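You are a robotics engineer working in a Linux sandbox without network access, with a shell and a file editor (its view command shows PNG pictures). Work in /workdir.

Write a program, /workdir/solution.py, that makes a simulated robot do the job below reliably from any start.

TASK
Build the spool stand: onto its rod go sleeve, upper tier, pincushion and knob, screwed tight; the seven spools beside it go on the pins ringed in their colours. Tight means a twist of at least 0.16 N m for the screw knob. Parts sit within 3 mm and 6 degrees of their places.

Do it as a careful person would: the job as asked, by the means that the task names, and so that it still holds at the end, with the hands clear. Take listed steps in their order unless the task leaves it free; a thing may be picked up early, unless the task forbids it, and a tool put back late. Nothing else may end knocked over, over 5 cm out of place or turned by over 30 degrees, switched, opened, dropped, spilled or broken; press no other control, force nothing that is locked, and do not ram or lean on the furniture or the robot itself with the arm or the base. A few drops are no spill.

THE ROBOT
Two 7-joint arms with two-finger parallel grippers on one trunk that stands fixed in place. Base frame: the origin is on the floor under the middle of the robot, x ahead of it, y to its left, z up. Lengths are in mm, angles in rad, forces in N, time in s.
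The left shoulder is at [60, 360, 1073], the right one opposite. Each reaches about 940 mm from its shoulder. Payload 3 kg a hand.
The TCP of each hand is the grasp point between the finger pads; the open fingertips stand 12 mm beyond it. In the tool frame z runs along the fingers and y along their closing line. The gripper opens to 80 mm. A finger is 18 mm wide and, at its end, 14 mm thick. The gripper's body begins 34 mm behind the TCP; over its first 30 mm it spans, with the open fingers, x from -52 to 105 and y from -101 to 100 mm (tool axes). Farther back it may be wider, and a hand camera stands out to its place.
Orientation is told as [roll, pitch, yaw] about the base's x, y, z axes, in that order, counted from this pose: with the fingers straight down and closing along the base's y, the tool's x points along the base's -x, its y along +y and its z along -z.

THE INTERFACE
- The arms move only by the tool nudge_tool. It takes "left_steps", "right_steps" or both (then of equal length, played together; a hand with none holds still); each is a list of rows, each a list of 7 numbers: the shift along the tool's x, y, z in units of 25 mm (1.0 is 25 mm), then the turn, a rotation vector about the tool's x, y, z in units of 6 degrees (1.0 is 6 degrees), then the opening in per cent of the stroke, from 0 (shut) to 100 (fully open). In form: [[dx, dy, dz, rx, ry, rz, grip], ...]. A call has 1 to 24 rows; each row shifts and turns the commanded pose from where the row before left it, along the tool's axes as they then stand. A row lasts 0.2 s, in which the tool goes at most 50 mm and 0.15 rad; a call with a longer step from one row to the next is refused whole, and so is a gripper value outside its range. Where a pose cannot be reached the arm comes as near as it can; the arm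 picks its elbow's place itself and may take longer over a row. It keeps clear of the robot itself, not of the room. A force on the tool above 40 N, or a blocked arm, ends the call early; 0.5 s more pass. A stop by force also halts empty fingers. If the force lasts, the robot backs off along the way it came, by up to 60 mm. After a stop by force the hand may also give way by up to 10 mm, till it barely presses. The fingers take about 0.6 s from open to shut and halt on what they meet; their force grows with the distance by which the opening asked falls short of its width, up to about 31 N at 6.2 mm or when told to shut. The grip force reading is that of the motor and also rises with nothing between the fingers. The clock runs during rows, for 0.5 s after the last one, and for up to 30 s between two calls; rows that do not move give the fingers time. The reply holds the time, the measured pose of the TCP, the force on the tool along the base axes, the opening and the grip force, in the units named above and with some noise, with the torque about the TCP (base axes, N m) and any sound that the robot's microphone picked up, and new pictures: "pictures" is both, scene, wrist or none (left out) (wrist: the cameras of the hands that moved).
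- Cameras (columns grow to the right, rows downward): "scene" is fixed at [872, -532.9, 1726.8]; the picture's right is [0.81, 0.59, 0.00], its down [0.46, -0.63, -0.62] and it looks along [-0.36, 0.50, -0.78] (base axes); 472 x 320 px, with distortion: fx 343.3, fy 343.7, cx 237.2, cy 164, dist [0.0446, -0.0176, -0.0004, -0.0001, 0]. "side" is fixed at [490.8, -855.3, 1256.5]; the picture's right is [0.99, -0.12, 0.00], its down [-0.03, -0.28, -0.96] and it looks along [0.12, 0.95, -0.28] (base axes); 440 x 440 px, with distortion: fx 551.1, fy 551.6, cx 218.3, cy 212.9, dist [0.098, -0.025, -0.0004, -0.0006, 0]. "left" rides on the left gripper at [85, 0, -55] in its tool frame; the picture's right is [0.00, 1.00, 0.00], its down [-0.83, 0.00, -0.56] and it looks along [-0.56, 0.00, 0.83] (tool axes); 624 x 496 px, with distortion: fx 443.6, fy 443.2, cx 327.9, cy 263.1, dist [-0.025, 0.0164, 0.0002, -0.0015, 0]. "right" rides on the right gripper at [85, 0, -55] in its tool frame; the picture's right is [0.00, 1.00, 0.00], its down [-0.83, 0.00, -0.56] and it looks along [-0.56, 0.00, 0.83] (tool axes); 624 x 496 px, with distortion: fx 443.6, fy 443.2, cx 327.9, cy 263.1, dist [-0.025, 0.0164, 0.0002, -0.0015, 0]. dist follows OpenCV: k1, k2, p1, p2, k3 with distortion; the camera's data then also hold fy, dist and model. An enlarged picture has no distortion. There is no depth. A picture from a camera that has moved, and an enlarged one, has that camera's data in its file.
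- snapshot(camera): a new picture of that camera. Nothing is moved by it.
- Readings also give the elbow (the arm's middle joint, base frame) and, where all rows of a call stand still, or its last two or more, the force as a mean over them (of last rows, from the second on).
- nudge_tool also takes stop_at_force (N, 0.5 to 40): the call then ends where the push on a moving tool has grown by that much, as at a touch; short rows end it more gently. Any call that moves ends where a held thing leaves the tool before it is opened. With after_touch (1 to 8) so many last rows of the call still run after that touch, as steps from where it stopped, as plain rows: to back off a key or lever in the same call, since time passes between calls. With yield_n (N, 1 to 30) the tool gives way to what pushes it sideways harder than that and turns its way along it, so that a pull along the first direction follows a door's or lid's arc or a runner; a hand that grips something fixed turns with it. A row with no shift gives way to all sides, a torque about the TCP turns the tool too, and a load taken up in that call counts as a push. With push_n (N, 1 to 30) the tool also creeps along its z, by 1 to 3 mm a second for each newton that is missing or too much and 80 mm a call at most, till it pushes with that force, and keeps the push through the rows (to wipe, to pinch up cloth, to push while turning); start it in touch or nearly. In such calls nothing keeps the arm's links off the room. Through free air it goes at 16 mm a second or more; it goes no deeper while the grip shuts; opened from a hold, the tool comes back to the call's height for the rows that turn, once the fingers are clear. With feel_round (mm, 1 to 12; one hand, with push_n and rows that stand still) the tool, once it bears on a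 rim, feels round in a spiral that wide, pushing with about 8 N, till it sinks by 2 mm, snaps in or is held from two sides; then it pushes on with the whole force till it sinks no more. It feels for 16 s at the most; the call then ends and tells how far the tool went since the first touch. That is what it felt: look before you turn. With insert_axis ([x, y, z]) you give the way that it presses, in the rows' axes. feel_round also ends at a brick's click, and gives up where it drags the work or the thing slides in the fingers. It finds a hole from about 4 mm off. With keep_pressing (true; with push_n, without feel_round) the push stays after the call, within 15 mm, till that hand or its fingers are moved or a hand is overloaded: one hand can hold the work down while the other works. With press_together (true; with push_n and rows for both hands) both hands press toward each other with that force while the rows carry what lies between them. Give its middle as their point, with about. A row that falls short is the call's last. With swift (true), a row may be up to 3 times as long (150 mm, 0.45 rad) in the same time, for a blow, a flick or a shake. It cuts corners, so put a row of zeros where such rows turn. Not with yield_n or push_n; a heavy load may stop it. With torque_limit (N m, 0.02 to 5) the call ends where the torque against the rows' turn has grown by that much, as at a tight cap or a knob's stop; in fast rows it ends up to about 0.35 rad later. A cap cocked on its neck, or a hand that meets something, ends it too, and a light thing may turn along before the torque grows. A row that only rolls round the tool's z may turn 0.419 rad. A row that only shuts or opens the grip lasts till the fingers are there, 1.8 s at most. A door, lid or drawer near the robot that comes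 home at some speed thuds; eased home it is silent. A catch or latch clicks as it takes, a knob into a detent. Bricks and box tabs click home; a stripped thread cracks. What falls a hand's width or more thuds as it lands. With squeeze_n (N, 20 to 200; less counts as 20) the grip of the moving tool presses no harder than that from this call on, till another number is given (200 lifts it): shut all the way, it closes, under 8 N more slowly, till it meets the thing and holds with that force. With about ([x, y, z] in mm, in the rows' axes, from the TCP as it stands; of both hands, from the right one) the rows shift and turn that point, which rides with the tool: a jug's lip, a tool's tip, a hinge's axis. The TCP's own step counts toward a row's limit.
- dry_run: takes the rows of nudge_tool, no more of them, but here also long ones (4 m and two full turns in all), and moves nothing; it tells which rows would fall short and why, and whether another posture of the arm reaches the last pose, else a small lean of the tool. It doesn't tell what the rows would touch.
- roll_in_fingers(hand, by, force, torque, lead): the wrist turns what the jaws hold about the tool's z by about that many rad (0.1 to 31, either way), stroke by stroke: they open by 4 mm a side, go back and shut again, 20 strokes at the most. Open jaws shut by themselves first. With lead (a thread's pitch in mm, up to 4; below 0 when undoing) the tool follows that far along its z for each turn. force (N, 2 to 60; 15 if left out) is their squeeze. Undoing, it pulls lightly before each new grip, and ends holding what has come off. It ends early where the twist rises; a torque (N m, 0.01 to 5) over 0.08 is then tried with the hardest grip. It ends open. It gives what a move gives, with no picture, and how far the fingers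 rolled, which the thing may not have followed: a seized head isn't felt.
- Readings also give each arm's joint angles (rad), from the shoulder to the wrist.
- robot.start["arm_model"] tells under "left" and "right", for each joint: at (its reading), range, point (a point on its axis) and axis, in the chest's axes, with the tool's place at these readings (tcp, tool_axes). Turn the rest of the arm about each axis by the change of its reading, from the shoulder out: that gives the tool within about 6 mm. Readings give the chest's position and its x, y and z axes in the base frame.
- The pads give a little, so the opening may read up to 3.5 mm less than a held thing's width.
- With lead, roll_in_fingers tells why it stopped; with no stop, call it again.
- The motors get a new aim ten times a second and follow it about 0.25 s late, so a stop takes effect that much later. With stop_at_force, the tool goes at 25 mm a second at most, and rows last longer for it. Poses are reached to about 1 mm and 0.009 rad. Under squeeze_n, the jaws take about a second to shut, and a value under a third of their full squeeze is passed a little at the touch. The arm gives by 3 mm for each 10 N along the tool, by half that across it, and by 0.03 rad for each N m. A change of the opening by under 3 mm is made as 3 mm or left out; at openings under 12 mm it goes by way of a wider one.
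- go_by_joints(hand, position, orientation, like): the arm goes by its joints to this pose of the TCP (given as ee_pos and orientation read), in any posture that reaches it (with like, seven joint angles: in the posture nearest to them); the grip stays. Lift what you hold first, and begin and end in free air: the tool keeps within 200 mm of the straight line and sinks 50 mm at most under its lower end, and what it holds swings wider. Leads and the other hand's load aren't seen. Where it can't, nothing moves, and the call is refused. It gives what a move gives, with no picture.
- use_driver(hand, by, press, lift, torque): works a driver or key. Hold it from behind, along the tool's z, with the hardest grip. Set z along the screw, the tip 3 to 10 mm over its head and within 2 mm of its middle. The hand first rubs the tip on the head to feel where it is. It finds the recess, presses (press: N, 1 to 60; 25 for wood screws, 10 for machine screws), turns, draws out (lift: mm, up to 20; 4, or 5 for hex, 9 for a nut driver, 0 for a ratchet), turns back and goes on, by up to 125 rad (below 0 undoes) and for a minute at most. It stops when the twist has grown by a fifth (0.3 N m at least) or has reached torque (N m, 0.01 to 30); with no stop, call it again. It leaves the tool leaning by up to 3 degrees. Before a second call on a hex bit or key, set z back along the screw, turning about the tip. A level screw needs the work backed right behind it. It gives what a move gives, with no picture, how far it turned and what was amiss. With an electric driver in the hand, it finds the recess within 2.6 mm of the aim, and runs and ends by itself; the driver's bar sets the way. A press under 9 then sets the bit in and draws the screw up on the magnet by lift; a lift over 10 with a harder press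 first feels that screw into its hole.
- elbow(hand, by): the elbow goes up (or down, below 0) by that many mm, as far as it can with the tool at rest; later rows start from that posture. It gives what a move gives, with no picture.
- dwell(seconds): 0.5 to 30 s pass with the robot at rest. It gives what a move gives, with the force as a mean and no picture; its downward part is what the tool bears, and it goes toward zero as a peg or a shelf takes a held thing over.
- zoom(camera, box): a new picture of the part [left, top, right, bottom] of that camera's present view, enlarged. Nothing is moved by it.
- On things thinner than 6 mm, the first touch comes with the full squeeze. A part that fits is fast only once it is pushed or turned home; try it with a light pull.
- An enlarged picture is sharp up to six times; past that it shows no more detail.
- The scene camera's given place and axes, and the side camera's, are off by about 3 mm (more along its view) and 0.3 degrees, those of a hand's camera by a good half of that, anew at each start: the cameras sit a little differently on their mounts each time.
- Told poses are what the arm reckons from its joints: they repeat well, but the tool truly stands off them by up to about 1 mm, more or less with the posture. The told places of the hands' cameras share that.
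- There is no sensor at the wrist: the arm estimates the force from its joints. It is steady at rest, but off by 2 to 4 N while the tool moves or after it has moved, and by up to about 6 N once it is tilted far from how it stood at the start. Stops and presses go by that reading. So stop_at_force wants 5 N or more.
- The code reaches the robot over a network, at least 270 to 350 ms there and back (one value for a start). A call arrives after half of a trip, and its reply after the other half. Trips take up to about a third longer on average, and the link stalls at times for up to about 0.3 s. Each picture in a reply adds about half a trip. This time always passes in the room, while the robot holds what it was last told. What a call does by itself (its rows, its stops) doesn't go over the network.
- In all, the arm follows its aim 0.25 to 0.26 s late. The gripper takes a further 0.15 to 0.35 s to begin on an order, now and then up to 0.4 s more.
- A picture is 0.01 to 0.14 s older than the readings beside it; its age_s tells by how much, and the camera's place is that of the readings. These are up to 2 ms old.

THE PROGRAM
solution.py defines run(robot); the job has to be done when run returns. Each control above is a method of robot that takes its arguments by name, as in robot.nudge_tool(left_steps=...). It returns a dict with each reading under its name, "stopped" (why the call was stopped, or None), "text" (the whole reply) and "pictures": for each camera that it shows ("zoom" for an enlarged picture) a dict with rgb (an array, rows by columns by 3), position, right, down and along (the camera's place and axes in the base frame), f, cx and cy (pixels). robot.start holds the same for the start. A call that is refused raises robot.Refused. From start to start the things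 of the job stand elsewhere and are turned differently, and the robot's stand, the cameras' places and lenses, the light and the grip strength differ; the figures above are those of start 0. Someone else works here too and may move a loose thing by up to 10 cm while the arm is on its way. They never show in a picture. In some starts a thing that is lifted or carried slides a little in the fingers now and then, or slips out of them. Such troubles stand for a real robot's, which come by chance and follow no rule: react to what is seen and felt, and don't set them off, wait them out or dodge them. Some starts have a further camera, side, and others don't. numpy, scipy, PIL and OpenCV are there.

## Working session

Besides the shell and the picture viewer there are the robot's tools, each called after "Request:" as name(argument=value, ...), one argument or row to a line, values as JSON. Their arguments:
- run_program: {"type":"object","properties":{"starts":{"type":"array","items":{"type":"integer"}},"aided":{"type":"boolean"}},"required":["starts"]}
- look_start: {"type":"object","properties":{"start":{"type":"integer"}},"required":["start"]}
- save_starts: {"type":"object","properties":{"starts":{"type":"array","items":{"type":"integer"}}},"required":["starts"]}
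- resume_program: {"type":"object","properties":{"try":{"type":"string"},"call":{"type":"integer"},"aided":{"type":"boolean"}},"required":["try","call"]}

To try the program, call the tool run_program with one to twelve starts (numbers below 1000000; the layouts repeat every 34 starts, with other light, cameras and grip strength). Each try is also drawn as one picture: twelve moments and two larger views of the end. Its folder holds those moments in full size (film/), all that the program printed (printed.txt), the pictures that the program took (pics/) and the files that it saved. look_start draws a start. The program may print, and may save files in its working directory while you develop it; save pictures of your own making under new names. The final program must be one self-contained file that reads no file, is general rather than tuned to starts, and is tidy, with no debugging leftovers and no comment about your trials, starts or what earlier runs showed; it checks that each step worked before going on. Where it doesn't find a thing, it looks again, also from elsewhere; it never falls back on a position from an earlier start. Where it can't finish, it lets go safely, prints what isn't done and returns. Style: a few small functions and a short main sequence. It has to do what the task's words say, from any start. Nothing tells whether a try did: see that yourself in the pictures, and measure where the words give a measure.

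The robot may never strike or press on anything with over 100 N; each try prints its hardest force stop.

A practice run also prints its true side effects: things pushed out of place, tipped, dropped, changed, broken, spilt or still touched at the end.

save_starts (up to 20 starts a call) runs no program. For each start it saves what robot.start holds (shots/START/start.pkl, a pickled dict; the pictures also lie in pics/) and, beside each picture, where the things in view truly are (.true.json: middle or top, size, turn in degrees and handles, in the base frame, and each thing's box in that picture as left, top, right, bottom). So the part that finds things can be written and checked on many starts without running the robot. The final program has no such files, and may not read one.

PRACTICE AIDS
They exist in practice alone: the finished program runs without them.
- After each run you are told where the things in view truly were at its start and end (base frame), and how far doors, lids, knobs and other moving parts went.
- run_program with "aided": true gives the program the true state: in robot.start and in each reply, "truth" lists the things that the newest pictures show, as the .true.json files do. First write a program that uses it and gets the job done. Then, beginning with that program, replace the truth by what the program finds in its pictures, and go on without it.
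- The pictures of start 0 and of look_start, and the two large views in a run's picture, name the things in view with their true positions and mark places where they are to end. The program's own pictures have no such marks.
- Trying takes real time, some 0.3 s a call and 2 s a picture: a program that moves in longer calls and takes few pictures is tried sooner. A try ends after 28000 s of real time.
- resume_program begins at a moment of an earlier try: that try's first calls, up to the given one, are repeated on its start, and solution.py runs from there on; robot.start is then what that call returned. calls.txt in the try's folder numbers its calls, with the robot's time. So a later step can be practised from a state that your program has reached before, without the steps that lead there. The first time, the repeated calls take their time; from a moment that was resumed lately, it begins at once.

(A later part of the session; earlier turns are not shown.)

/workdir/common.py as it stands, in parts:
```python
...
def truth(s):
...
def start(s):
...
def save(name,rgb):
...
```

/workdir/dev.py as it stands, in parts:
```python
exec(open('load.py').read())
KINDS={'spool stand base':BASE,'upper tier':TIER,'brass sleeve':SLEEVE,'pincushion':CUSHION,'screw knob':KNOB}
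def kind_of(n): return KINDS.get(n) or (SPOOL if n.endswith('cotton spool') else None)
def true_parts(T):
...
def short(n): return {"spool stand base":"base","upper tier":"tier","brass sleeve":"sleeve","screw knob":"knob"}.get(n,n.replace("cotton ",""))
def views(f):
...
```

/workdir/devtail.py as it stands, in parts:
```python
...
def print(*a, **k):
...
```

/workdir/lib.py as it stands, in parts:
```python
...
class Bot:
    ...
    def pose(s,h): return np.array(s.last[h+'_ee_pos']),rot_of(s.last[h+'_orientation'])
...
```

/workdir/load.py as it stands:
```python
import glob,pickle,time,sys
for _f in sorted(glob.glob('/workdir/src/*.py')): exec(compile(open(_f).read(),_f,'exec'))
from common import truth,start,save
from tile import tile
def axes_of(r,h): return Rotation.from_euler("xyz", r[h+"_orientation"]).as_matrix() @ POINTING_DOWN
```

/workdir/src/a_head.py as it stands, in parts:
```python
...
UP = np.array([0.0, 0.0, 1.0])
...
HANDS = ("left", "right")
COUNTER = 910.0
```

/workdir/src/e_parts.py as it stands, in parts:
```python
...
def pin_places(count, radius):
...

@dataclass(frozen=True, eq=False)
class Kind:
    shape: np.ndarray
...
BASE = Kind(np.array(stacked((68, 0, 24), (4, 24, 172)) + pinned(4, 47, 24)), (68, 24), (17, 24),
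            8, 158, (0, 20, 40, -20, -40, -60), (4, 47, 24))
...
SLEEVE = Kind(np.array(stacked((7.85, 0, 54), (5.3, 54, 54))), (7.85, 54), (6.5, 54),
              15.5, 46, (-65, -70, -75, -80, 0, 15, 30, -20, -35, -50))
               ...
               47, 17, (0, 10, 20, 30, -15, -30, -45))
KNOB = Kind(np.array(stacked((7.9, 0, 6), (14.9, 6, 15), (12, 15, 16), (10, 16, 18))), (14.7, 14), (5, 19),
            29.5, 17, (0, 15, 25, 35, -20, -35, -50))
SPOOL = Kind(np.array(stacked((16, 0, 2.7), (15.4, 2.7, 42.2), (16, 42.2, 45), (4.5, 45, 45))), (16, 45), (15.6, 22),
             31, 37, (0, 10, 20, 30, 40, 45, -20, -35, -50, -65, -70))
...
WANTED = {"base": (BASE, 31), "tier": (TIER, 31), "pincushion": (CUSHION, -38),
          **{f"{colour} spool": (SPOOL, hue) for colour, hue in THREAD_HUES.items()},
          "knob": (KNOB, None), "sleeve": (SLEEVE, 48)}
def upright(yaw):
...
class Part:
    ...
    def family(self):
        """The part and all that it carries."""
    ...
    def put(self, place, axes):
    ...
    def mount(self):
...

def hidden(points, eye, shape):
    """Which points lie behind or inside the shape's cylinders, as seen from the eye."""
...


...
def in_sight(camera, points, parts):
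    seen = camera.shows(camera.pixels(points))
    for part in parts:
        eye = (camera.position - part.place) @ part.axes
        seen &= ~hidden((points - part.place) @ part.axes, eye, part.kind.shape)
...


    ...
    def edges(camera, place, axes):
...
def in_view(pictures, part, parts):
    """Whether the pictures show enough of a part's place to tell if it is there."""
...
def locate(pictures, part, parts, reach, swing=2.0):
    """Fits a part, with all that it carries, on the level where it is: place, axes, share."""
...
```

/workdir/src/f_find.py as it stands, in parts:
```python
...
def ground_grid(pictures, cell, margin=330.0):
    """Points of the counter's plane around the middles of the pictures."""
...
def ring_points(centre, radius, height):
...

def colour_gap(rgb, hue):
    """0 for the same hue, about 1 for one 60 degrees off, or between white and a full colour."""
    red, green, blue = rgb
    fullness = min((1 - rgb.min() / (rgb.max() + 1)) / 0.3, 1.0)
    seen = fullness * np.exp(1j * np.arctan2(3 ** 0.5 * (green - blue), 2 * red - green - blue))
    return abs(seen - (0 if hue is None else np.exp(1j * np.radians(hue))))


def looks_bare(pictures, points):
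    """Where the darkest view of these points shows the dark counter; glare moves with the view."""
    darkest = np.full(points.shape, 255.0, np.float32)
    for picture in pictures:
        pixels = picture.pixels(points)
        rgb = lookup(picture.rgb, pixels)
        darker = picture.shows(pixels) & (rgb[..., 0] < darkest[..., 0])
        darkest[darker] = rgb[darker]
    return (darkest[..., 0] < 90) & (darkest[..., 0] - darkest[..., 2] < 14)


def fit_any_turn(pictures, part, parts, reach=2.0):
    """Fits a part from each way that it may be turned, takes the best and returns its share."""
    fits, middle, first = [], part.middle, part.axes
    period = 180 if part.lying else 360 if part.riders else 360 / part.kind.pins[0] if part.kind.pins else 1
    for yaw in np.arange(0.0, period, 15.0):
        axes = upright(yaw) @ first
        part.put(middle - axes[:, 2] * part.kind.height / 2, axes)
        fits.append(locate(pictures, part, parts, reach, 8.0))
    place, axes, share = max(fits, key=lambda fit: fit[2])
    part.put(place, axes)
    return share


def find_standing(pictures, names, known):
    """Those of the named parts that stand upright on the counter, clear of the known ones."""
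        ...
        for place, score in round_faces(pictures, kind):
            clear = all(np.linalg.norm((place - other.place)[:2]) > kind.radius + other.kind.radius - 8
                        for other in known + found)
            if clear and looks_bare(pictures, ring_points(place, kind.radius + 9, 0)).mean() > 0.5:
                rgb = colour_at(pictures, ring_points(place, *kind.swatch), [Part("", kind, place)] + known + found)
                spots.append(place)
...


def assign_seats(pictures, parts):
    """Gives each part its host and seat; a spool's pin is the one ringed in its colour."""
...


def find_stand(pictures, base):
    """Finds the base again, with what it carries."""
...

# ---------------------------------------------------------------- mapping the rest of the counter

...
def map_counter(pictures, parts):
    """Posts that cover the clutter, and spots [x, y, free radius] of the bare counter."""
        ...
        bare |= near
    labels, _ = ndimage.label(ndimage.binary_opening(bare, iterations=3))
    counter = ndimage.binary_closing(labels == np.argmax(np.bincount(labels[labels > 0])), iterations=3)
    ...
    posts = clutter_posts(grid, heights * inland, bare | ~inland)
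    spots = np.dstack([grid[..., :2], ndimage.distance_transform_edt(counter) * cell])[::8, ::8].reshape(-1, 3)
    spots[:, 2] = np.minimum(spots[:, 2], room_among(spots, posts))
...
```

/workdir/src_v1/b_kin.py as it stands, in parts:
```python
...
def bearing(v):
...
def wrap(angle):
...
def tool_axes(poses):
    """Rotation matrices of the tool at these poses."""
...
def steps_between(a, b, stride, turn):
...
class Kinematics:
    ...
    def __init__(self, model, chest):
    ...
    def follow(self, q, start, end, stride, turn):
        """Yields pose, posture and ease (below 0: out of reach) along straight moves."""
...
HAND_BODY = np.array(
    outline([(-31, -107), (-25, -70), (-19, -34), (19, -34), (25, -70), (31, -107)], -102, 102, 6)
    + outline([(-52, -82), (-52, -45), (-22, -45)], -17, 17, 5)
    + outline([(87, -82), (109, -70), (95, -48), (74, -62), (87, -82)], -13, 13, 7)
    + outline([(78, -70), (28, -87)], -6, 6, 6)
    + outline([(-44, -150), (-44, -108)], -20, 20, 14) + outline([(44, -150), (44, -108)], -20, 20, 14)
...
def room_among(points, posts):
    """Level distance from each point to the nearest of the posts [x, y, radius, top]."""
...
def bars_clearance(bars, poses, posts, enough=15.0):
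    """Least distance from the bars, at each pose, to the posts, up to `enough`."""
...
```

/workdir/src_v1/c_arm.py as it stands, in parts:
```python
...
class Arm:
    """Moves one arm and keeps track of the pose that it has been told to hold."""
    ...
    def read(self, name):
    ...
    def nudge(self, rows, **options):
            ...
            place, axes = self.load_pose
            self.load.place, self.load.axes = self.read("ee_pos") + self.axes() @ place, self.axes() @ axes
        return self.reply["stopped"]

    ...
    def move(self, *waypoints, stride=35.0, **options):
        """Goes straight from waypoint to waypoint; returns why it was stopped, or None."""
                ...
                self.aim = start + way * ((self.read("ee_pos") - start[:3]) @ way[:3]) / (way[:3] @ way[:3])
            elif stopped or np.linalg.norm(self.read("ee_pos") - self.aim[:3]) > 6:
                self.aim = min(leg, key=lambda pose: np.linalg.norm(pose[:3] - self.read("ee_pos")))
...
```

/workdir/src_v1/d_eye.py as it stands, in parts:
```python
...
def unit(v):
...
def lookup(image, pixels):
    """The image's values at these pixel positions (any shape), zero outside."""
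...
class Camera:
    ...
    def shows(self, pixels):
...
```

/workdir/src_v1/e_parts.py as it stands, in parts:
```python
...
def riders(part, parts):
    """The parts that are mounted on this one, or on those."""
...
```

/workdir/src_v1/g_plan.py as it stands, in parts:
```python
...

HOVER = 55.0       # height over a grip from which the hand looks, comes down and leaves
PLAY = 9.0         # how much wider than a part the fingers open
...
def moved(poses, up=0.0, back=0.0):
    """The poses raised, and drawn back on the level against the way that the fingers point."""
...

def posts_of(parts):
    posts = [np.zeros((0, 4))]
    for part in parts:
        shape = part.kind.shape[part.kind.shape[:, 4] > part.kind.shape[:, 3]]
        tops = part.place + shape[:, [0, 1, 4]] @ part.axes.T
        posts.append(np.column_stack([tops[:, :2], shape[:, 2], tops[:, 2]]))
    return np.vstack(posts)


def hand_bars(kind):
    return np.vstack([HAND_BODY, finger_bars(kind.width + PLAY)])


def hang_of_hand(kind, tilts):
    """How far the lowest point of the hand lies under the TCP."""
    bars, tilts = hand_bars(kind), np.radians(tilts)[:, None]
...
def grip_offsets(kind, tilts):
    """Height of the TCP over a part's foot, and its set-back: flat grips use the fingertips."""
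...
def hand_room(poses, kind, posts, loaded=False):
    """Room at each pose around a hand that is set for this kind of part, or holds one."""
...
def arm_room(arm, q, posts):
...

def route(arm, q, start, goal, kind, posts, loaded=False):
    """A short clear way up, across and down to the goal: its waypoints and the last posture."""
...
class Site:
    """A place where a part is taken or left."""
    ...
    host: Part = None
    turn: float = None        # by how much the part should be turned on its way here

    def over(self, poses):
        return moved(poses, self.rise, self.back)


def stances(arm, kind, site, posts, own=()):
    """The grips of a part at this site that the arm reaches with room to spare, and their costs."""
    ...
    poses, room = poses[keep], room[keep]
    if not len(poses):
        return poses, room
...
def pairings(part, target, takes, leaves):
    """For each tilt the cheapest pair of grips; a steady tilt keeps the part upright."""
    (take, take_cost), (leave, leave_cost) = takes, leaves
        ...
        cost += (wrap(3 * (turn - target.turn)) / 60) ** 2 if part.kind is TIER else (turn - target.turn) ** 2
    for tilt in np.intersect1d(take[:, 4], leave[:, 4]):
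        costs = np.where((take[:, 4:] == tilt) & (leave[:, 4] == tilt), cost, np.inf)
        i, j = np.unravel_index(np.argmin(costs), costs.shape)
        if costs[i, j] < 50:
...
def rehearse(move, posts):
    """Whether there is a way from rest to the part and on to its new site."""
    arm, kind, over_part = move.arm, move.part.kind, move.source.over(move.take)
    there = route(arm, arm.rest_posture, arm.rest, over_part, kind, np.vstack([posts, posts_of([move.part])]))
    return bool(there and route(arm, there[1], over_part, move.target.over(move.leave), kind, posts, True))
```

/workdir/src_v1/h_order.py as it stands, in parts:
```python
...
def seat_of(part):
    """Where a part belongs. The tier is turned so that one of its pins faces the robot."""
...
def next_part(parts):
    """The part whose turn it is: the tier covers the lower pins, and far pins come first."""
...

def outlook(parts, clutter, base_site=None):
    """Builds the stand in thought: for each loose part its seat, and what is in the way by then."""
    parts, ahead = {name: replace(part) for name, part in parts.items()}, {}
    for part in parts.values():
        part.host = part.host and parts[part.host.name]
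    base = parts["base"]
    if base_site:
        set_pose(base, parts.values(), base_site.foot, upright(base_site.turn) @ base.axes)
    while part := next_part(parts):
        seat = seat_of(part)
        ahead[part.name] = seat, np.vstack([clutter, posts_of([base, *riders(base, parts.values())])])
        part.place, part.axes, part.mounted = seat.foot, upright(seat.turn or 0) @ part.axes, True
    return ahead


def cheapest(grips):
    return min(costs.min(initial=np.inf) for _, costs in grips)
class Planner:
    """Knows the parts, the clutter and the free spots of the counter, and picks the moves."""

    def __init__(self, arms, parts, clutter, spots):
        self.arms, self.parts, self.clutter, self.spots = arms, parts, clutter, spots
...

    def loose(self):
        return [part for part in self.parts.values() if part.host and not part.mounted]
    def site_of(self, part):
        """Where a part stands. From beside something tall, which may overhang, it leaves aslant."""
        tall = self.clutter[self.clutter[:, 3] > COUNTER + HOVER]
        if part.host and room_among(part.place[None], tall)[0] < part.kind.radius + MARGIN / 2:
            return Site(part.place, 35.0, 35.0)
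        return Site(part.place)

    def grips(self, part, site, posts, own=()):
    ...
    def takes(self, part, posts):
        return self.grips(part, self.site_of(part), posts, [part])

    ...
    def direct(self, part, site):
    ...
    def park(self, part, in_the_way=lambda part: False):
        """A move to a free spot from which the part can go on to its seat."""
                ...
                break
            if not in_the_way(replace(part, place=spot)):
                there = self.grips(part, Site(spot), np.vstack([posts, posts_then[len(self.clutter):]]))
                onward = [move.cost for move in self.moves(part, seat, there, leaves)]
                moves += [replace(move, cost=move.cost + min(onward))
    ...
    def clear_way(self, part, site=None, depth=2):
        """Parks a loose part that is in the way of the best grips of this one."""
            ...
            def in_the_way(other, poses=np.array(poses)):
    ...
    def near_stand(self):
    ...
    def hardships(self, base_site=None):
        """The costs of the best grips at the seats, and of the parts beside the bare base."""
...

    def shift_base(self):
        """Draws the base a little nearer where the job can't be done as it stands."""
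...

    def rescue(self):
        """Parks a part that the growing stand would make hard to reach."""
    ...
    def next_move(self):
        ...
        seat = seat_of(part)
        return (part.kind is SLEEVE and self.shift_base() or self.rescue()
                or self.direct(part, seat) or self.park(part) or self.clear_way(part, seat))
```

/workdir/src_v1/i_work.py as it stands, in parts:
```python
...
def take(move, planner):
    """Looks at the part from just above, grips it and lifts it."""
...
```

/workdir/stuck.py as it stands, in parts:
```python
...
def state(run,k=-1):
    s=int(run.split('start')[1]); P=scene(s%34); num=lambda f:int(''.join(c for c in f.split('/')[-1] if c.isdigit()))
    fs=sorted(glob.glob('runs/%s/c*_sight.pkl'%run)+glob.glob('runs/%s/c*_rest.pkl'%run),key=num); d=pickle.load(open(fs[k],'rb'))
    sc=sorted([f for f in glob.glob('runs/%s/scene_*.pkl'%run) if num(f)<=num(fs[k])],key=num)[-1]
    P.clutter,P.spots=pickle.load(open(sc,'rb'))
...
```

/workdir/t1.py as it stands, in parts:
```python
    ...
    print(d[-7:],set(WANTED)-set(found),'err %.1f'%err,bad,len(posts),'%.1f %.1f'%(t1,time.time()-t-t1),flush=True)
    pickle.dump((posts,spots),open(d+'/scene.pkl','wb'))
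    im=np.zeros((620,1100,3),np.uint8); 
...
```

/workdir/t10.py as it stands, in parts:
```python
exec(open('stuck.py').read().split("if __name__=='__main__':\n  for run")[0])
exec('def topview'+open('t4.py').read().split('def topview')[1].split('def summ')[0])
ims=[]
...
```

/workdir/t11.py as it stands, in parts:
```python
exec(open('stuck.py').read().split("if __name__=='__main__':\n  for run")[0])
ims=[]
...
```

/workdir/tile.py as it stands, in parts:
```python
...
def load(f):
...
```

View /workdir/v/a.png

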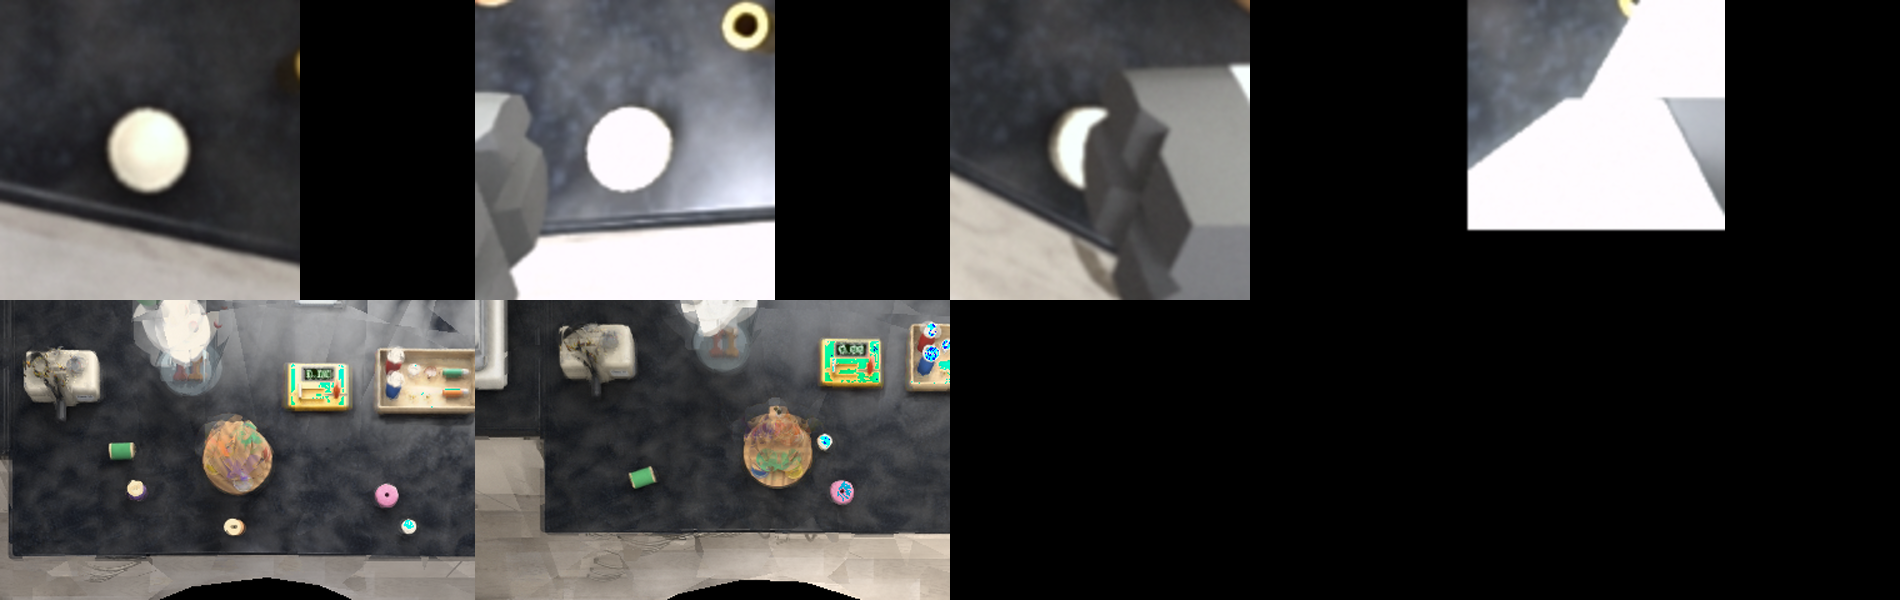

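```bash
cd /workdir; cat > ed.py <<'E'
def sub(f,a,b,n=1):
    f='src/'+f+'.py' if '.' not in f else f
    s=open(f).read(); assert s.count(a)>=1,(f,a); open(f,'w').write(s.replace(a,b) if n==0 else s.replace(a,b,n))
def cut(f,a,b,new):
    f='src/'+f+'.py' if '.' not in f else f
    s=open(f).read(); i=s.index(a); j=s.index(b,i) if b else len(s); open(f,'w').write(s[:i]+new+s[j:])
E
python3 - <<'E'
from ed import *
sub('e_parts',"(7.9, 0, 6), (14.9, 6, 15), (12, 15, 16), (10, 16, 18))","(7.9, 0, 6), (14.8, 6, 15))")
f='f_find'
cut(f,"def colour_gap","def fit_any_turn",'''def colour_gap(rgb, hue):
    """0 for the same hue, about 1 for one 60 degrees off, or between white and a full colour."""
    red, green, blue = np.moveaxis(rgb, -1, 0)
    fullness = np.minimum((1 - rgb.min(-1) / (rgb.max(-1) + 1)) / 0.3, 1.0)
    seen = fullness * np.exp(1j * np.arctan2(3 ** 0.5 * (green - blue), 2 * red - green - blue))
    return np.abs(seen - (0 if hue is None else np.exp(1j * np.radians(hue))))


def darkest_view(pictures, points):
    """The colours of these points without glare, which moves with the view."""
    darkest = np.full(points.shape, 255.0, np.float32)
    for picture in pictures:
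        pixels = picture.pixels(points)
        rgb = lookup(picture.rgb, pixels)
        darker = picture.shows(pixels) & (rgb[..., 0] < darkest[..., 0])
        darkest[darker] = rgb[darker]
    return darkest


def looks_bare(pictures, points):
    red, _, blue = np.moveaxis(darkest_view(pictures, points), -1, 0)
    return (red < 90) & (red - blue < 14)


def has_room(pictures, place, radius, known):
    """Whether this place is clear of the known parts and has bare counter about it."""
    return (all(np.linalg.norm((place - other.middle)[:2]) > radius + other.kind.radius - 8 for other in known)
            and looks_bare(pictures, ring_points(place, radius + 9, 0)).mean() > 0.5)


''')
cut(f,"            clear = all(np.linalg","                rgb = colour_at","            if has_room(pictures, place, kind.radius, known + found):\n")
sub(f,"def assign_seats",'''def find_lying(pictures, name, known):
    """A spool or the sleeve on its side, as a list of one or none: first its colour, then its edges."""
    (kind, hue), cell = WANTED[name], 2.5
    grid, fits = ground_grid(pictures, cell), []
    rgb = darkest_view(pictures, grid + 1.4 * kind.radius * UP)
    patches = (colour_gap(rgb, hue) < 0.55) & (rgb.max(-1) > (100 if hue is None else 40))
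    labels, _ = ndimage.label(ndimage.binary_opening(ndimage.binary_closing(patches), np.ones((2, 2))))
    areas = np.bincount(labels.ravel()) * cell ** 2 / (2 * kind.radius * kind.height)
    for label in np.flatnonzero((areas > 0.2) & (areas < 1.7)):
        middle, axes = grid[labels == label].mean(0), np.array([[0.0, 0, 1], [0, 1, 0], [-1, 0, 0]])
        if has_room(pictures, middle, kind.radius, known):
            part = Part(name, kind, middle + [-kind.height / 2, 0, kind.radius], axes)
            fits.append((fit_any_turn(pictures, part, known, 8.0), part))
    return [part for share, part in sorted(fits, key=lambda fit: fit[0])[-1:] if share > 0.35]


def assign_seats''')
sub(f,"# ---------------------------------------------------------------- mapping",'''def find_parts(pictures, base=None):
    """The parts in these pictures by name. One that has left its seat is looked for with the loose ones."""
    stand = find_stand(pictures, base) if base else []
    found = [part for part in stand if part.riders or not in_view(pictures, part, stand)
             or locate(pictures, part, stand, 1.0)[2] > 0.3 or part is base]
    found += find_standing(pictures, [name for name in WANTED if name not in [part.name for part in found]], found)
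    for name, (kind, _) in WANTED.items():
        if kind in (SPOOL, SLEEVE) and name not in [part.name for part in found]:
            found += find_lying(pictures, name, found)
    parts = {part.name: part for part in found}
    for part in stand:
        if parts.setdefault(part.name, part) is not part:
            part.host.riders.remove(part)
    return parts


# ---------------------------------------------------------------- mapping''')
cut(f,"    for part in parts:\n        near = np.linalg.norm(grid","    labels, _ = ndimage.label(ndimage.binary_opening(bare",'''    for x, y, radius, top in posts_of(parts):
        near = np.linalg.norm(grid[..., :2] - [x, y], axis=2) < radius + 10
        heights[near & (heights < top + 25 - COUNTER)] = 0
        bare |= near
''')
sub(f,"    spots = np.dstack(","    posts = posts[(posts[:, 2] > 3) | (room_among(posts, posts_of(parts)) > 17)]    # halos of the parts\n    spots = np.dstack(")
cut('g_plan',"def posts_of","def hand_bars","")
sub('e_parts',"def hidden(",'''def posts_of(parts):
    """Upright posts [x, y, radius, top] that cover the parts."""
    posts = [np.zeros((0, 4))]
    for part in parts:
        kind = part.kind
        shape = kind.shape[kind.shape[:, 4] > kind.shape[:, 3]]
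        tops, radii = part.place + shape[:, [0, 1, 4]] @ part.axes.T, shape[:, 2]
        if part.lying:
            tops = part.place + np.linspace(5, kind.height - 5, 5)[:, None] * part.axes[:, 2] + kind.radius * UP
            radii = np.full(5, kind.radius + 1)
        posts.append(np.column_stack([tops[:, :2], radii, tops[:, 2]]))
    return np.vstack(posts)


def hidden(''')
E
cat > t13.py <<'E'
exec(open('dev.py').read())
num=lambda f:int(''.join(c for c in f.split('/')[-1] if c.isdigit()))
for run in sys.argv[1:]:
  for f in sorted(glob.glob('runs/%s/views_*.pkl'%run),key=num):
    V=views(f); t=time.time(); s=int(f.split('start')[1].split('/')[0])
    fs=[g for g in sorted(glob.glob(f.rsplit('/',1)[0]+'/c*_sight.pkl'),key=num) if num(g)<num(f)]
    base=None
    if fs:
        d=pickle.load(open(fs[-1],'rb')); ps={n:Part(n,WANTED[n][0],p,a) for n,p,a,m in d['parts']}; base=ps['base']
        for n,p,a,m in d['parts']:
            if m: h=ps['tier'] if n.split()[0] in('green','orange','purple') else base; ps[n].host=h; h.riders.append(ps[n])
    found=find_parts(V,base); k=found.get('knob'); tk=[p for p in true_parts(truth(s%34)) if p.kind is KNOB][0]
    print(f[5:],'%.0fs'%(time.time()-t),set(WANTED)-set(found),'knob',k and ((k.place-tk.place)[:2].round(1),locate(V,k,[],1)[2].round(2)),[(p.name,p.middle.round(),locate(V,p,[],1)[2].round(2)) for p in found.values() if p.lying],
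      ' '.join('%s%.2f'%(p.name[:2],locate(V,p,found['base'].family(),1)[2]) for p in found['base'].family()) if base else '',flush=True)
E
OMP_NUM_THREADS=1 python3 t13.py '017_start[2-9]' '017_start1*' '017_start2[018]' 017_start31
```

```text
017_start9/views_32.pkl 8s set() knob (array([ 1. , -1.9]), np.float64(0.88)) [] 
017_start4/views_32.pkl 6s set() knob (array([ 0.6, -0.3]), np.float64(0.88)) [] 
017_start2/views_32.pkl 7s set() knob (array([0.7, 1.6]), np.float64(0.85)) [] 
017_start6/views_32.pkl 7s set() knob (array([-0.1,  0.9]), np.float64(0.9)) [] 
017_start5/views_32.pkl 7s set() knob (array([ 0.4, -0.2]), np.float64(0.84)) [] 
017_start6/views_157.pkl 14s set() knob (array([-0. ,  0.9]), np.float64(0.92)) [] ba0.73 ye0.74 sl0.73
017_start5/views_173.pkl 17s set() knob (array([ 0.5, -0.2]), np.float64(0.84)) [] ba0.75 ye0.76 bl0.77 sl0.77
017_start4/views_215.pkl 24s set() knob (array([ 0.7, -0.2]), np.float64(0.89)) [('green spool', array([745., 264., 926.]), np.float64(0.82))] ba0.70 ti0.73 re0.78 ye0.80 bl0.00 wh0.79 sl0.00
017_start2/views_217.pkl 18s set() knob (array([0.7, 1.6]), np.float64(0.85)) [] ba0.72 re0.79 ye0.71 bl0.76 wh0.65 sl0.72
017_start10/views_32.pkl 6s set() knob (array([1.3, 1.2]), np.float64(0.66)) [] 
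017_start14/views_32.pkl 7s set() knob (array([1.3, 0.7]), np.float64(0.74)) [] 
017_start14/views_153.pkl 14s set() knob (array([1.4, 0.7]), np.float64(0.75)) [] ba0.73 wh0.77 sl0.78
017_start14/views_188.pkl 14s set() knob (array([1.1, 0.8]), np.float64(0.73)) [] ba0.71 wh0.77 sl0.76
017_start14/views_363.pkl 31s set() knob (array([1.3, 0.7]), np.float64(0.7)) [('green spool', array([693., 241., 926.]), np.float64(0.78))] ba0.67 wh0.74 sl0.00 ti0.68 or0.71 pu0.74 re0.77 ye0.76 bl0.79
017_start28/views_32.pkl 7s set() knob (array([-0.3, -0.3]), np.float64(0.79)) [] 
017_start20/views_32.pkl 7s set() knob (array([-1.2, -1.6]), np.float64(0.74)) [] 
017_start21/views_33.pkl 8s set() knob (array([1. , 0.5]), np.float64(0.91)) [] 
017_start28/views_67.pkl 8s set() knob (array([-0.3, -0.4]), np.float64(0.78)) [] ba0.74
017_start21/views_105.pkl 9s set() knob (array([1. , 0.5]), np.float64(0.93)) [] ba0.80
017_start28/views_202.pkl 19s set() knob (array([-0.3, -0.5]), np.float64(0.76)) [] ba0.74 re0.80 bl0.78 wh0.75 sl0.73
017_start31/views_32.pkl 7s set() knob (array([2.1, 0.3]), np.float64(0.88)) [] 
017_start31/views_67.pkl 8s set() knob (array([2.1, 0.4]), np.float64(0.89)) [] ba0.69
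```

```bash
cd /workdir; python3 - <<'E'
from ed import *
f='g_plan'
cut(f,"HOVER = 55.0","TRUNK =",'''HOVER = 70.0       # height over a grip from which the hand looks, comes down and leaves
PLAY = 9.0         # how much wider than a part the fingers open
MARGIN = 10.0      # room that is kept on the way between two places
ROD_TOP = COUNTER + BASE.height
''')
cut(f,"def route(","@dataclass\nclass Site",'''def ways_between(arm, start, goal, lofty):
    """Ways up, across and down as six poses each: the short ones first, and those that cross at `lofty` or above."""
    def exits(pose, level):
        inward, rise = unit((arm.kin.shoulder - pose[:3]) * [1, 1, 0]) @ np.eye(3, 5), max(level - pose[2], 0)
        return [[pose, moved(pose, min(first, rise)), moved(pose, rise) + back * inward]
                for first, back in ((rise, 0), (0, 70), (40, 70), (0, 150))]
    low, high = sorted([start[2], goal[2]])
    levels = {*(high + np.array([0, 25, 55, 95, 145, 205])), *np.arange(high - 45, low + 20, -45), max(lofty, low)}
    ways = np.array([out + back[::-1] for level in levels for out, back in product(exits(start, level), exits(goal, level))])
    lengths, crossing = np.linalg.norm(np.diff(ways[..., :3], axis=1), axis=2).sum(1), ways[:, 2:4, 2]
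    return ways[np.argsort(lengths + np.abs(crossing - high).sum(1) + 1000 * (crossing.min(1) < lofty - 1))]


def route(arm, q, start, goal, kind, posts, loaded=False):
    """A clear way to the goal, a long one higher than the rod if it can: its waypoints and the last posture."""
    ends = np.array([start, goal])
    is_long = np.linalg.norm((goal - start)[:2]) > 130 and kind is not BASE
    ways = ways_between(arm, start, goal, is_long * (ROD_TOP + MARGIN + grip_offsets(kind, ends[:, 4])[0].max()))
    at_start, at_goal = hand_room(ends, kind, posts, loaded) - 0.5

    def is_clear(way, margin):
        legs = [np.linspace(a, b, steps_between(a, b, 6, 3) + 1) for a, b in zip(way[1:4], way[2:5])]
        needed = np.repeat(np.minimum([at_start, margin, at_goal], margin), [len(leg) for leg in legs])
        return all((hand_room(np.vstack(legs)[::k], kind, posts, loaded) > needed[::k]).all() for k in (8, 1))

    for margin, batch in product((MARGIN, MARGIN / 2), np.split(ways, [6, 30])):
        batch = batch[[is_clear(way, margin) for way in batch]]
        postures, sound = np.tile(q, (len(batch), 1)), np.ones(len(batch), bool)
        for leg in range(5 if len(batch) else 0):
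            for _, postures, ease in arm.kin.follow(postures, batch[:, leg], batch[:, leg + 1], 30, 10):
                sound &= (ease > 0) & (arm_room(arm, postures, posts) > (margin + 5) * (0 < leg < 4))
        if sound.any():
            return batch[sound][0, 1:], postures[sound][0]
    return None


''')
sub(f,'''on its way here

''','''on its way here
    along: float = None       # bearing of a part that lies here; `foot` is then its middle

''')
cut(f,"def stances(","    if not len(poses):",'''def grip_poses(kind, site):
    """The ways to hold a part at this site. One that lies is held as if it stood, swung by a right angle."""
    tilts, yaws = kind.tilts, np.arange(-255.0, 256.0, 7.5)
    if site.along is not None:
        tilts, yaws = [t for t in tilts if t <= -65 or t >= 35], site.along % 180 + np.array([-360, -180, 0, 180])
    elif site.back or kind is KNOB and site.host:
        tilts = [t for t in tilts if abs(t) >= 20] if site.back else [0]
    yaw, tilt = np.array(list(product(yaws[np.abs(yaws) < 256], tilts))).T
    hold, back = grip_offsets(kind, tilt)
    poses = np.column_stack([np.tile(site.foot, (len(yaw), 1)), yaw, tilt])
    if site.along is None:
        return moved(poses, hold[:, None], back[:, None])
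    poses = moved(poses, 0, kind.height / 2 - hold[:, None])
    poses[:, 4] = swung(tilt)
    poses[:, 2] = COUNTER + np.maximum(kind.radius + 6, hang_of_hand(kind, poses[:, 4]) + 2)
    return poses


def room_at(poses, kind, site, posts):
    """Room about grips at a site. What stands over the part itself overhangs, and spares the fingers."""
    if not site.back:
        return hand_room(poses, kind, posts)
    apart = np.linalg.norm(posts[:, :2] - site.foot[:2], axis=1) > posts[:, 2] + kind.radius + 2
    return np.min([hand_room(poses, kind, posts[apart]), bars_clearance(HAND_BODY, poses, posts),
                   hand_room(moved(poses, site.rise / 3, site.back), kind, posts, True)], 0)


def stances(arm, kind, site, posts, own=()):
    """The grips of a part at this site that the arm reaches with room to spare, and their costs."""
    poses = grip_poses(kind, site)
    poses = poses[np.linalg.norm(poses[:, :3] - 200 * tool_axes(poses)[..., 2] - arm.kin.shoulder, axis=1) < 830]
    room, screwed = room_at(poses, kind, site, posts), kind is KNOB and site.host
    keep = ((room.min(initial=99) if screwed else room) > 2.5) & (hand_room(poses, kind, posts_of(own)) > 1.5)
    poses, room = poses[keep], room[keep]
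''')
sub(f,"def hand_bars(","def swung(tilt):\n    return tilt - 90 * np.sign(tilt)\n\n\ndef hand_bars(")
cut(f,"    for tilt in np.intersect1d","        i, j = np",'''    standing = swung(take[:, 4:]) if part.lying else take[:, 4:]
    for tilt in np.intersect1d(standing, leave[:, 4]):
        costs = np.where((standing == tilt) & (leave[:, 4] == tilt), cost, np.inf)
''')
sub(f,"a steady tilt keeps the part upright","a steady tilt keeps a standing part upright")
sub(f,"posts_of([move.part])]","posts_of(move.part.family())]")
f='h_order'
cut(f,"def outlook(","def cheapest",'''def outlook(parts, clutter, base_site=None):
    """Builds the stand in thought: for each loose part its seat, and what is in the way by then."""
    parts, ahead = deepcopy(parts), {}
    base = parts["base"]
    if base_site:
        base.put(base_site.foot, upright(base_site.turn) @ base.axes)
    while part := next_part(parts):
        seat = seat_of(part)
        ahead[part.name] = seat, np.vstack([clutter, posts_of(base.family())])
        part.axes = upright(seat.turn or 0) @ part.axes
        part.mount()
    return ahead


''')
cut(f,"    def __init__(self, arms, parts","    def loose(",'''    def __init__(self, arms):
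        self.arms, self.parts, self.clutter, self.spots = arms, {}, None, None
        self.good_base_place, self.base_shifts = np.zeros(3), 0

    def posts(self, *left_out):
        gone = [member for part in left_out for member in part.family()]
        return np.vstack([self.clutter, posts_of(part for part in self.parts.values() if part not in gone)])

''')
sub(f,'''        if part.host and room_among(part.place[None], tall)[0] < part.kind.radius + MARGIN / 2:
            return Site(part.place, 35.0, 35.0)
''','''        if part.lying:
            return Site(part.middle, along=bearing(part.axes[:, 2]))
        if part.host and room_among(part.place[None], tall)[0] < part.kind.radius + MARGIN / 2:
            return Site(part.place, 45.0, 40.0)
''')
sub(f,"Where a part stands. From","Where a part is. From")
sub(f,"posts, [part])","posts, part.family())")
sub(f,'''            if not in_the_way(replace(part, place=spot)):''','''            parked = replace(part, place=spot, axes=np.eye(3) if part.lying else part.axes)
            if not in_the_way(parked):''')
sub(f,"for move in self.moves(part, seat, there, leaves)]","for move in self.moves(parked, seat, there, leaves)]")
cut(f,"    def shift_base(","    def rescue",'''    def base_sites(self):
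        """Places on the counter for the base, nearer to the robot, and their prices: the less change the better."""
        base = self.parts["base"]
        toward = [unit((arm.kin.shoulder - base.place) * [1, 1, 0]) for arm in self.arms]
        for (reach, price), turn, way in product(((43, 0), (85, 40), (130, 60)), (0.0, -22.5, 22.5, 45.0), (*toward, sum(toward))):
            foot = base.place + reach * unit(way)
            if (self.spots[:, 2] - np.linalg.norm(self.spots[:, :2] - foot[:2], axis=1)).max() > BASE.radius:
                yield Site(foot, 5.0, turn=turn), price + abs(turn) / 5 + 30 * (turn > 30)

    def shift_base(self, to_beat):
        """Draws the base to where the rest of the job is easiest, if that costs less than `to_beat`."""
        base, options = self.parts["base"], []
        if self.base_shifts >= 4 or self.parts["pincushion"].mounted:
            return None
        for site, price in self.base_sites():
            totals = list(takewhile(lambda total: total < to_beat, accumulate(self.hardships(site), initial=price)))
            if len(totals) > len(self.loose()) + len(self.near_stand()):
                options.append((totals[-1], site))
                to_beat = min(to_beat, totals[-1] + 15)
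        moves = (self.direct(base, site) or self.clear_way(base, site) for _, site in sorted(options, key=lambda option: option[0]))
        return next(filter(None, moves), None)

    def settle_base(self):
        """Shifts the base where the job is hard or impossible as it stands."""
        place = self.parts["base"].place
        if np.linalg.norm(place - self.good_base_place) > 15:
            costs = list(self.hardships())
            if max(costs) > 16 and (move := self.shift_base(sum(costs) - 10)):
                return move
            self.good_base_place = place
        return None

''')
cut(f,"        return (part.kind is SLEEVE",None,'''        return (self.settle_base() or self.rescue() or self.direct(part, seat) or self.park(part)
                or self.clear_way(part, seat) or self.shift_base(np.inf))

    def note_done(self, move):
        if move.part.kind is BASE:
            self.good_base_place, self.base_shifts = move.part.place, self.base_shifts + 1
''')
sub('c_arm',"self.load.place, self.load.axes = self.read(\"ee_pos\") + self.axes() @ place, self.axes() @ axes","self.load.put(self.read(\"ee_pos\") + self.axes() @ place, self.axes() @ axes)")
sub('c_arm',"self.aim[:3]) > 6:","self.aim[:3]) > 10:")
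E
cat > plan_test.py <<'E'
exec(open('dev.py').read())
import types,os
num=lambda f:int(''.join(c for c in f.split('/')[-1] if c.isdigit()))
SC={int(f.split('start')[1].split('/')[0])%34:f for f in sorted(glob.glob('runs/*/scene.pkl'))}
for f in sorted(glob.glob('runs/*/scene_3[0-9].pkl')):
    if pickle.load(open(f,'rb'))[1] is not None: SC[int(f.split('start')[1].split('/')[0])%34]=f
def scene(s):
    T=truth(s); parts={short(p.name):p for p in true_parts(T)}
    for n,p in parts.items(): p.name=n
    level=24
    for n in ('sleeve','tier','pincushion','knob'):
        parts[n].host,parts[n].seat=parts['base'],level*UP; level+=parts[n].kind.height
    for i,c in enumerate(('red','blue','yellow','white','green','orange','purple')):
        h=parts['base' if i<4 else 'tier']; sp=parts[c+' spool']; sp.host=h; sp.seat=pin_places(*h.kind.pins[:2])[i%4]+h.kind.pins[2]*UP
    if s in SC: posts,spots=pickle.load(open(SC[s],'rb'))
    else:
        posts,spots=pickle.load(open(SC[0],'rb')); b=parts['base'].place
        c=[t for n,t in T.items() if 'crank' in n]
        d=np.array(c[0]['centre'][:2])-[825,380] if c else np.array([50*(b[0]>720),np.round((b[1]-30)/50)*50])
        posts[:,:2]+=d; spots[:,:2]+=d
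        posts=posts[np.array([room_among(np.array([p.place for p in parts.values()]),q[None]).min()>22 for q in posts])]
    if SC.get(s,SC[0]).endswith('scene.pkl'): posts[:,2:]-=4
    posts=posts[(posts[:, 2] > 3) | (room_among(posts, posts_of(parts.values())) > 17)]
    robot=types.SimpleNamespace(start=start(s),Refused=Exception)
    P=Planner([Arm(robot,h) for h in HANDS]); P.parts,P.clutter,P.spots=parts,posts,spots
    return P
def state(run,k=-1):
    s=int(run.split('start')[1]); P=scene(s%34)
    fs=sorted(glob.glob('runs/%s/c*_sight.pkl'%run)+glob.glob('runs/%s/c*_rest.pkl'%run),key=num); d=pickle.load(open(fs[k],'rb'))
    sc=sorted([f for f in glob.glob('runs/%s/scene_*.pkl'%run) if num(f)<=num(fs[k])],key=num)[-1]
    P.clutter,P.spots=pickle.load(open(sc,'rb'))
    for n,p,a,m in d['parts']:
        q=P.parts[n]
        if q.kind.pins: a=upright(min(bearing(a[:,0])+np.arange(0,360,360/q.kind.pins[0]),key=lambda y:abs(wrap(y-bearing(q.axes[:,0])))))
        q.place,q.axes=p,a
        if m: q.host.riders.append(q)
    P.clutter=P.clutter[(P.clutter[:, 2] > 3) | (room_among(P.clutter, posts_of(P.parts.values())) > 17)]
    return P
def apply(P,m):
    m.part.put(m.target.foot,np.eye(3) if m.part.lying else upright(m.leave[3]-m.take[3])@m.part.axes)
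    if m.target.host: m.part.mount()
    P.note_done(m)
def play(P,tag):
    t=time.time(); line=[]
    for i in range(24):
        if not next_part(P.parts): break
        m=P.next_move()
        if not m: line.append('FAIL '+next_part(P.parts).name); break
        if not m.target.host or m.cost>15 or m.part.lying: line.append('%s%s%s:%s%d(%.0f)'%('' if m.target.host else '*',m.part.name[:4],'%.0f'%np.linalg.norm(m.target.foot-m.part.place) if m.part.kind is BASE else '',m.arm.hand[0].upper(),m.take[4],m.cost))
        apply(P,m)
    else: line.append('LOOP')
    print(tag,'%.0fs'%(time.time()-t),' '.join(line),flush=True)
def topview(P,poses=(),k=1.3):
    im=np.zeros((int(620*k),int(900*k),3),np.uint8); b=P.parts['base'].place
    M=upright(-45) if b[1]>300 else np.eye(3)
    def uv(p): q=M@[p[0],p[1],0]; return (int(k*(450-q[1])),int(k*(1080-q[0])))
    for s_ in P.spots: cv2.circle(im,uv(s_),2,(90,90,90),-1)
    ps=P.posts()
    for p in ps[np.argsort(ps[:,3])]: cv2.circle(im,uv(p),int(max(p[2],1)*k),tuple(int(x) for x in cv2.applyColorMap(np.uint8([[min(255,30+p[3]-910)]]),cv2.COLORMAP_JET)[0,0,::-1]),-1)
    for p in P.parts.values():
        if not p.mounted: cv2.putText(im,p.name[:4],uv(p.place),0,.7,(255,255,255),2)
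    for q in poses:
        R=tool_axes(q)
        for x,z,a,b_ in HAND_BODY: cv2.line(im,uv(q[:3]+R@[x,a,z]),uv(q[:3]+R@[x,b_,z]),(255,255,255),1)
    return im
def summ(g): return ' '.join('%s[%s]'%(h[0],','.join('%d:%.0f'%(t,c[p[:,4]==t].min()) for t in np.unique(p[:,4]))) for h,(p,c) in zip(HANDS,g))
def why(P):
    p=next_part(P.parts); posts=P.posts(p); seat=seat_of(p); T=P.takes(p,posts); L=P.grips(p,seat,posts)
    print('  ',p.name,p.place.round(),seat.foot.round(),'takes',summ(T),'leaves',summ(L),[(round(m.cost),rehearse(m,posts)) for m in sorted(P.moves(p,seat,T,L),key=lambda m:m.cost)[:4]],np.round(list(P.hardships())))
if __name__=='__main__':
  for s in sys.argv[1:]:
    P=state(s) if 'start' in s else scene(int(s)); play(P,s+('' if 'start' in s or int(s) in SC else 'g'))
    if next_part(P.parts): why(P)
E
rm -f stuck.py t4.py t10.py t11.py t12.py t3.py
export OMP_NUM_THREADS=1; (python3 plan_test.py 017_start20 017_start21 017_start31 29 10 0 > o1.txt 2>&1 &  python3 plan_test.py 5 9 14 16 24 31 32 > o2.txt 2>&1; wait); cat o1.txt o2.txt
```

```text
017_start20 8s *gree:L-70(14)
017_start21 34s *base43:L0(0) *base43:L0(0)
017_start31 19s *base130:L40(2) *gree:L40(3)
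29 123s *pinc:L0(1) *blue:L0(7) *base43:L20(1) FAIL knob
   knob [886. -34. 910.] [ 714.   48. 1070.] takes l[] r[] leaves l[0:5] r[] [] [ 5. 90.]
10g 33s *base43:L0(0) *tier:R0(4) *base43:L0(0) FAIL white spool
   white spool [922. 233. 910.] [604. -43. 934.] takes l[] r[] leaves l[-70:3,-65:3,-50:3,-35:2,-20:2,0:13,10:1,20:2,30:1,40:2,45:4] r[-70:3,-65:3,-50:3,-35:2,-20:2,0:13,10:1,20:2,30:1,40:1,45:1] [] [5. 0. 1. 1. 1. 2. 1. 1. 0. 0.]
0 14s *purp:L20(2) *knob:L-20(22)
5 54s *slee:R0(9) *base43:R20(1)
9 23s *base43:R20(1)
14 22s *blue:L0(1) *base43:R20(1) *knob:R35(11)
16 22s *base43:L20(1) *knob:R35(15)
24 28s *base43:L20(1) yell:L-50(16) *knob:R0(6)
31 23s *base43:R20(1) *gree:L40(5)
32g 18s *base43:L20(1) yell:R45(22) *knob:R0(6)
```

```bash
cd /workdir; export OMP_NUM_THREADS=1; cat > t4.py <<'E'
exec(open('plan_test.py').read().split("if __name__")[0])
V=views('runs/017_start10/views_32.pkl'); ps=find_parts(V); pickle.dump(map_counter(V,list(ps.values())),open('runs/017_start10/scene_32.pkl','wb')); SC[10]='runs/017_start10/scene_32.pkl'
ims=[]
P=scene(10); ims.append(topview(P)); play(P,'10')
P=scene(29); ims.append(topview(P)); k=P.parts['knob']; print(k.place,summ(P.takes(k,P.clutter)), summ(P.takes(k,np.vstack([P.clutter,posts_of([P.parts['base']])]))),np.round(list(P.hardships())))
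P=state('017_start21'); why(P); p=next_part(P.parts); print(P.site_of(p))
save('v/a.png',tile(ims,2,520))
E
python3 t4.py
```

```text
10 35s blue:L45(19) *base43:L0(0) *tier:L20(5) *base43:L0(0) FAIL white spool
[886. -34. 910.] l[-50:9] r[-50:16] l[] r[] [inf  0.  1.  1.  2.  2.  1.  1.  1.  5.  6.  0.  0.  0.  0.  0.  0.  0.  0.  0. 90.]
   blue spool [576. 593. 910.] [529. 369. 934.] takes l[] r[] leaves l[-70:3,-65:3,-50:3,-35:2,-20:3,0:13,10:3,20:4,30:2,40:3,45:3] r[-70:3,-65:3,-50:3,-35:3,30:1,40:1,45:1] [] [ 5.  0.  1.  1.  0.  2.  1.  0. 90.  1.  0.  0.]
Site(foot=array([575.71214687, 593.35456679, 910.        ]), rise=45.0, back=40.0, host=None, turn=None, along=None)
```

View /workdir/v/a.png

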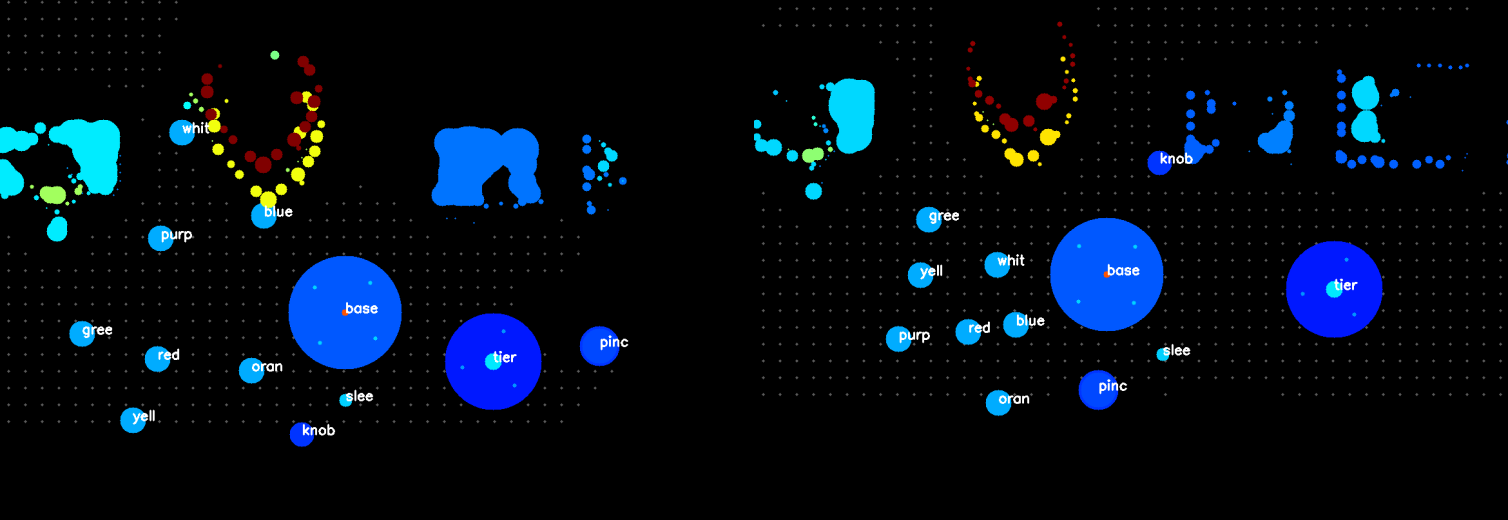

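```bash
cd /workdir; export OMP_NUM_THREADS=1; cat > t4.py <<'E'
exec(open('plan_test.py').read().split("if __name__")[0])
import dataclasses
ims=[]
for P,n in ((scene(10),'white spool'),(scene(29),'knob'),(state('017_start21'),'blue spool')):
    p=P.parts[n]; C=P.clutter.copy()
    for k in (0,4,8,12):
        P.clutter=C-[0,0,k,k]; print(n,k,'all',summ(P.takes(p,P.posts(p))),'fixed',summ(P.takes(p,P.posts(p,*P.loose()))),'clutter',summ(P.takes(p,P.clutter)))
for f,n,s in (('runs/017_start10/views_32.pkl','white cotton spool',10),):
    V=views(f); c=np.array(truth(s)[n]['centre']); px=[v.pixels(c) for v in V]
    for i in np.argsort([np.linalg.norm(q-[312,200]) for q in px])[:2]:
        u,v=px[i].astype(int); im=V[i].rgb.clip(0,255).astype(np.uint8); ims.append(np.pad(im,((130,130),(180,180),(0,0)))[v:v+260,u:u+360])
print({n:(t['centre'],t['size']) for n,t in truth(10).items() if kind_of(n) is None and 'stud' not in n and 'bisc' not in n})
save('v/a.png',tile(ims,2,400))
E
python3 t4.py
```

```text
white spool 0 all l[] r[] fixed l[] r[] clutter l[] r[]
white spool 4 all l[] r[] fixed l[] r[] clutter l[] r[]
white spool 8 all l[30:12,40:13,45:12] r[] fixed l[30:12,40:13,45:12] r[] clutter l[30:12,40:13,45:12] r[]
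white spool 12 all l[-50:14,-35:13,30:6,40:5,45:5] r[] fixed l[-50:14,-35:13,30:6,40:5,45:5] r[] clutter l[-50:14,-35:13,30:6,40:5,45:5] r[]
knob 0 all l[] r[] fixed l[] r[] clutter l[-50:9] r[-50:16]
knob 4 all l[] r[] fixed l[] r[] clutter l[-50:5] r[-50:10]
knob 8 all l[] r[-50:17,-35:15,35:13] fixed l[] r[-50:17,-35:15,35:13] clutter l[-50:5] r[-50:6,-35:14,35:12]
knob 12 all l[] r[-50:17,-35:9,35:7] fixed l[] r[-50:17,-35:9,35:7] clutter l[-50:5] r[-50:4,-35:7,35:5]
blue spool 0 all l[] r[] fixed l[] r[] clutter l[-70:3,-65:3,-50:15] r[]
blue spool 4 all l[-65:11] r[] fixed l[-70:12,-65:11] r[] clutter l[-70:3,-65:3,-50:7,40:14] r[]
blue spool 8 all l[-35:12,40:16] r[] fixed l[-35:12,40:16] r[] clutter l[-70:3,-65:3,-50:3,-35:12,40:9] r[]
blue spool 12 all l[-65:12,-50:4,-35:4,-20:9,0:8,10:8,20:8,30:9,40:7,45:16] r[] fixed l[-70:12,-65:12,-50:4,-35:4,-20:9,0:8,10:8,20:8,30:9,40:7,45:16] r[] clutter l[-70:3,-65:3,-50:3,-35:4,-20:9,0:8,10:8,20:7,30:9,40:5,45:16] r[]Traceback (most recent call last):
  File "/workdir/t4.py", line 12, in <module>
    print({n:(t['centre'],t['size']) for n,t in truth(10).items() if kind_of(n) is None and 'stud' not in n and 'bisc' not in n})
                          ~^^^^^^^^
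KeyError: 'size'
```

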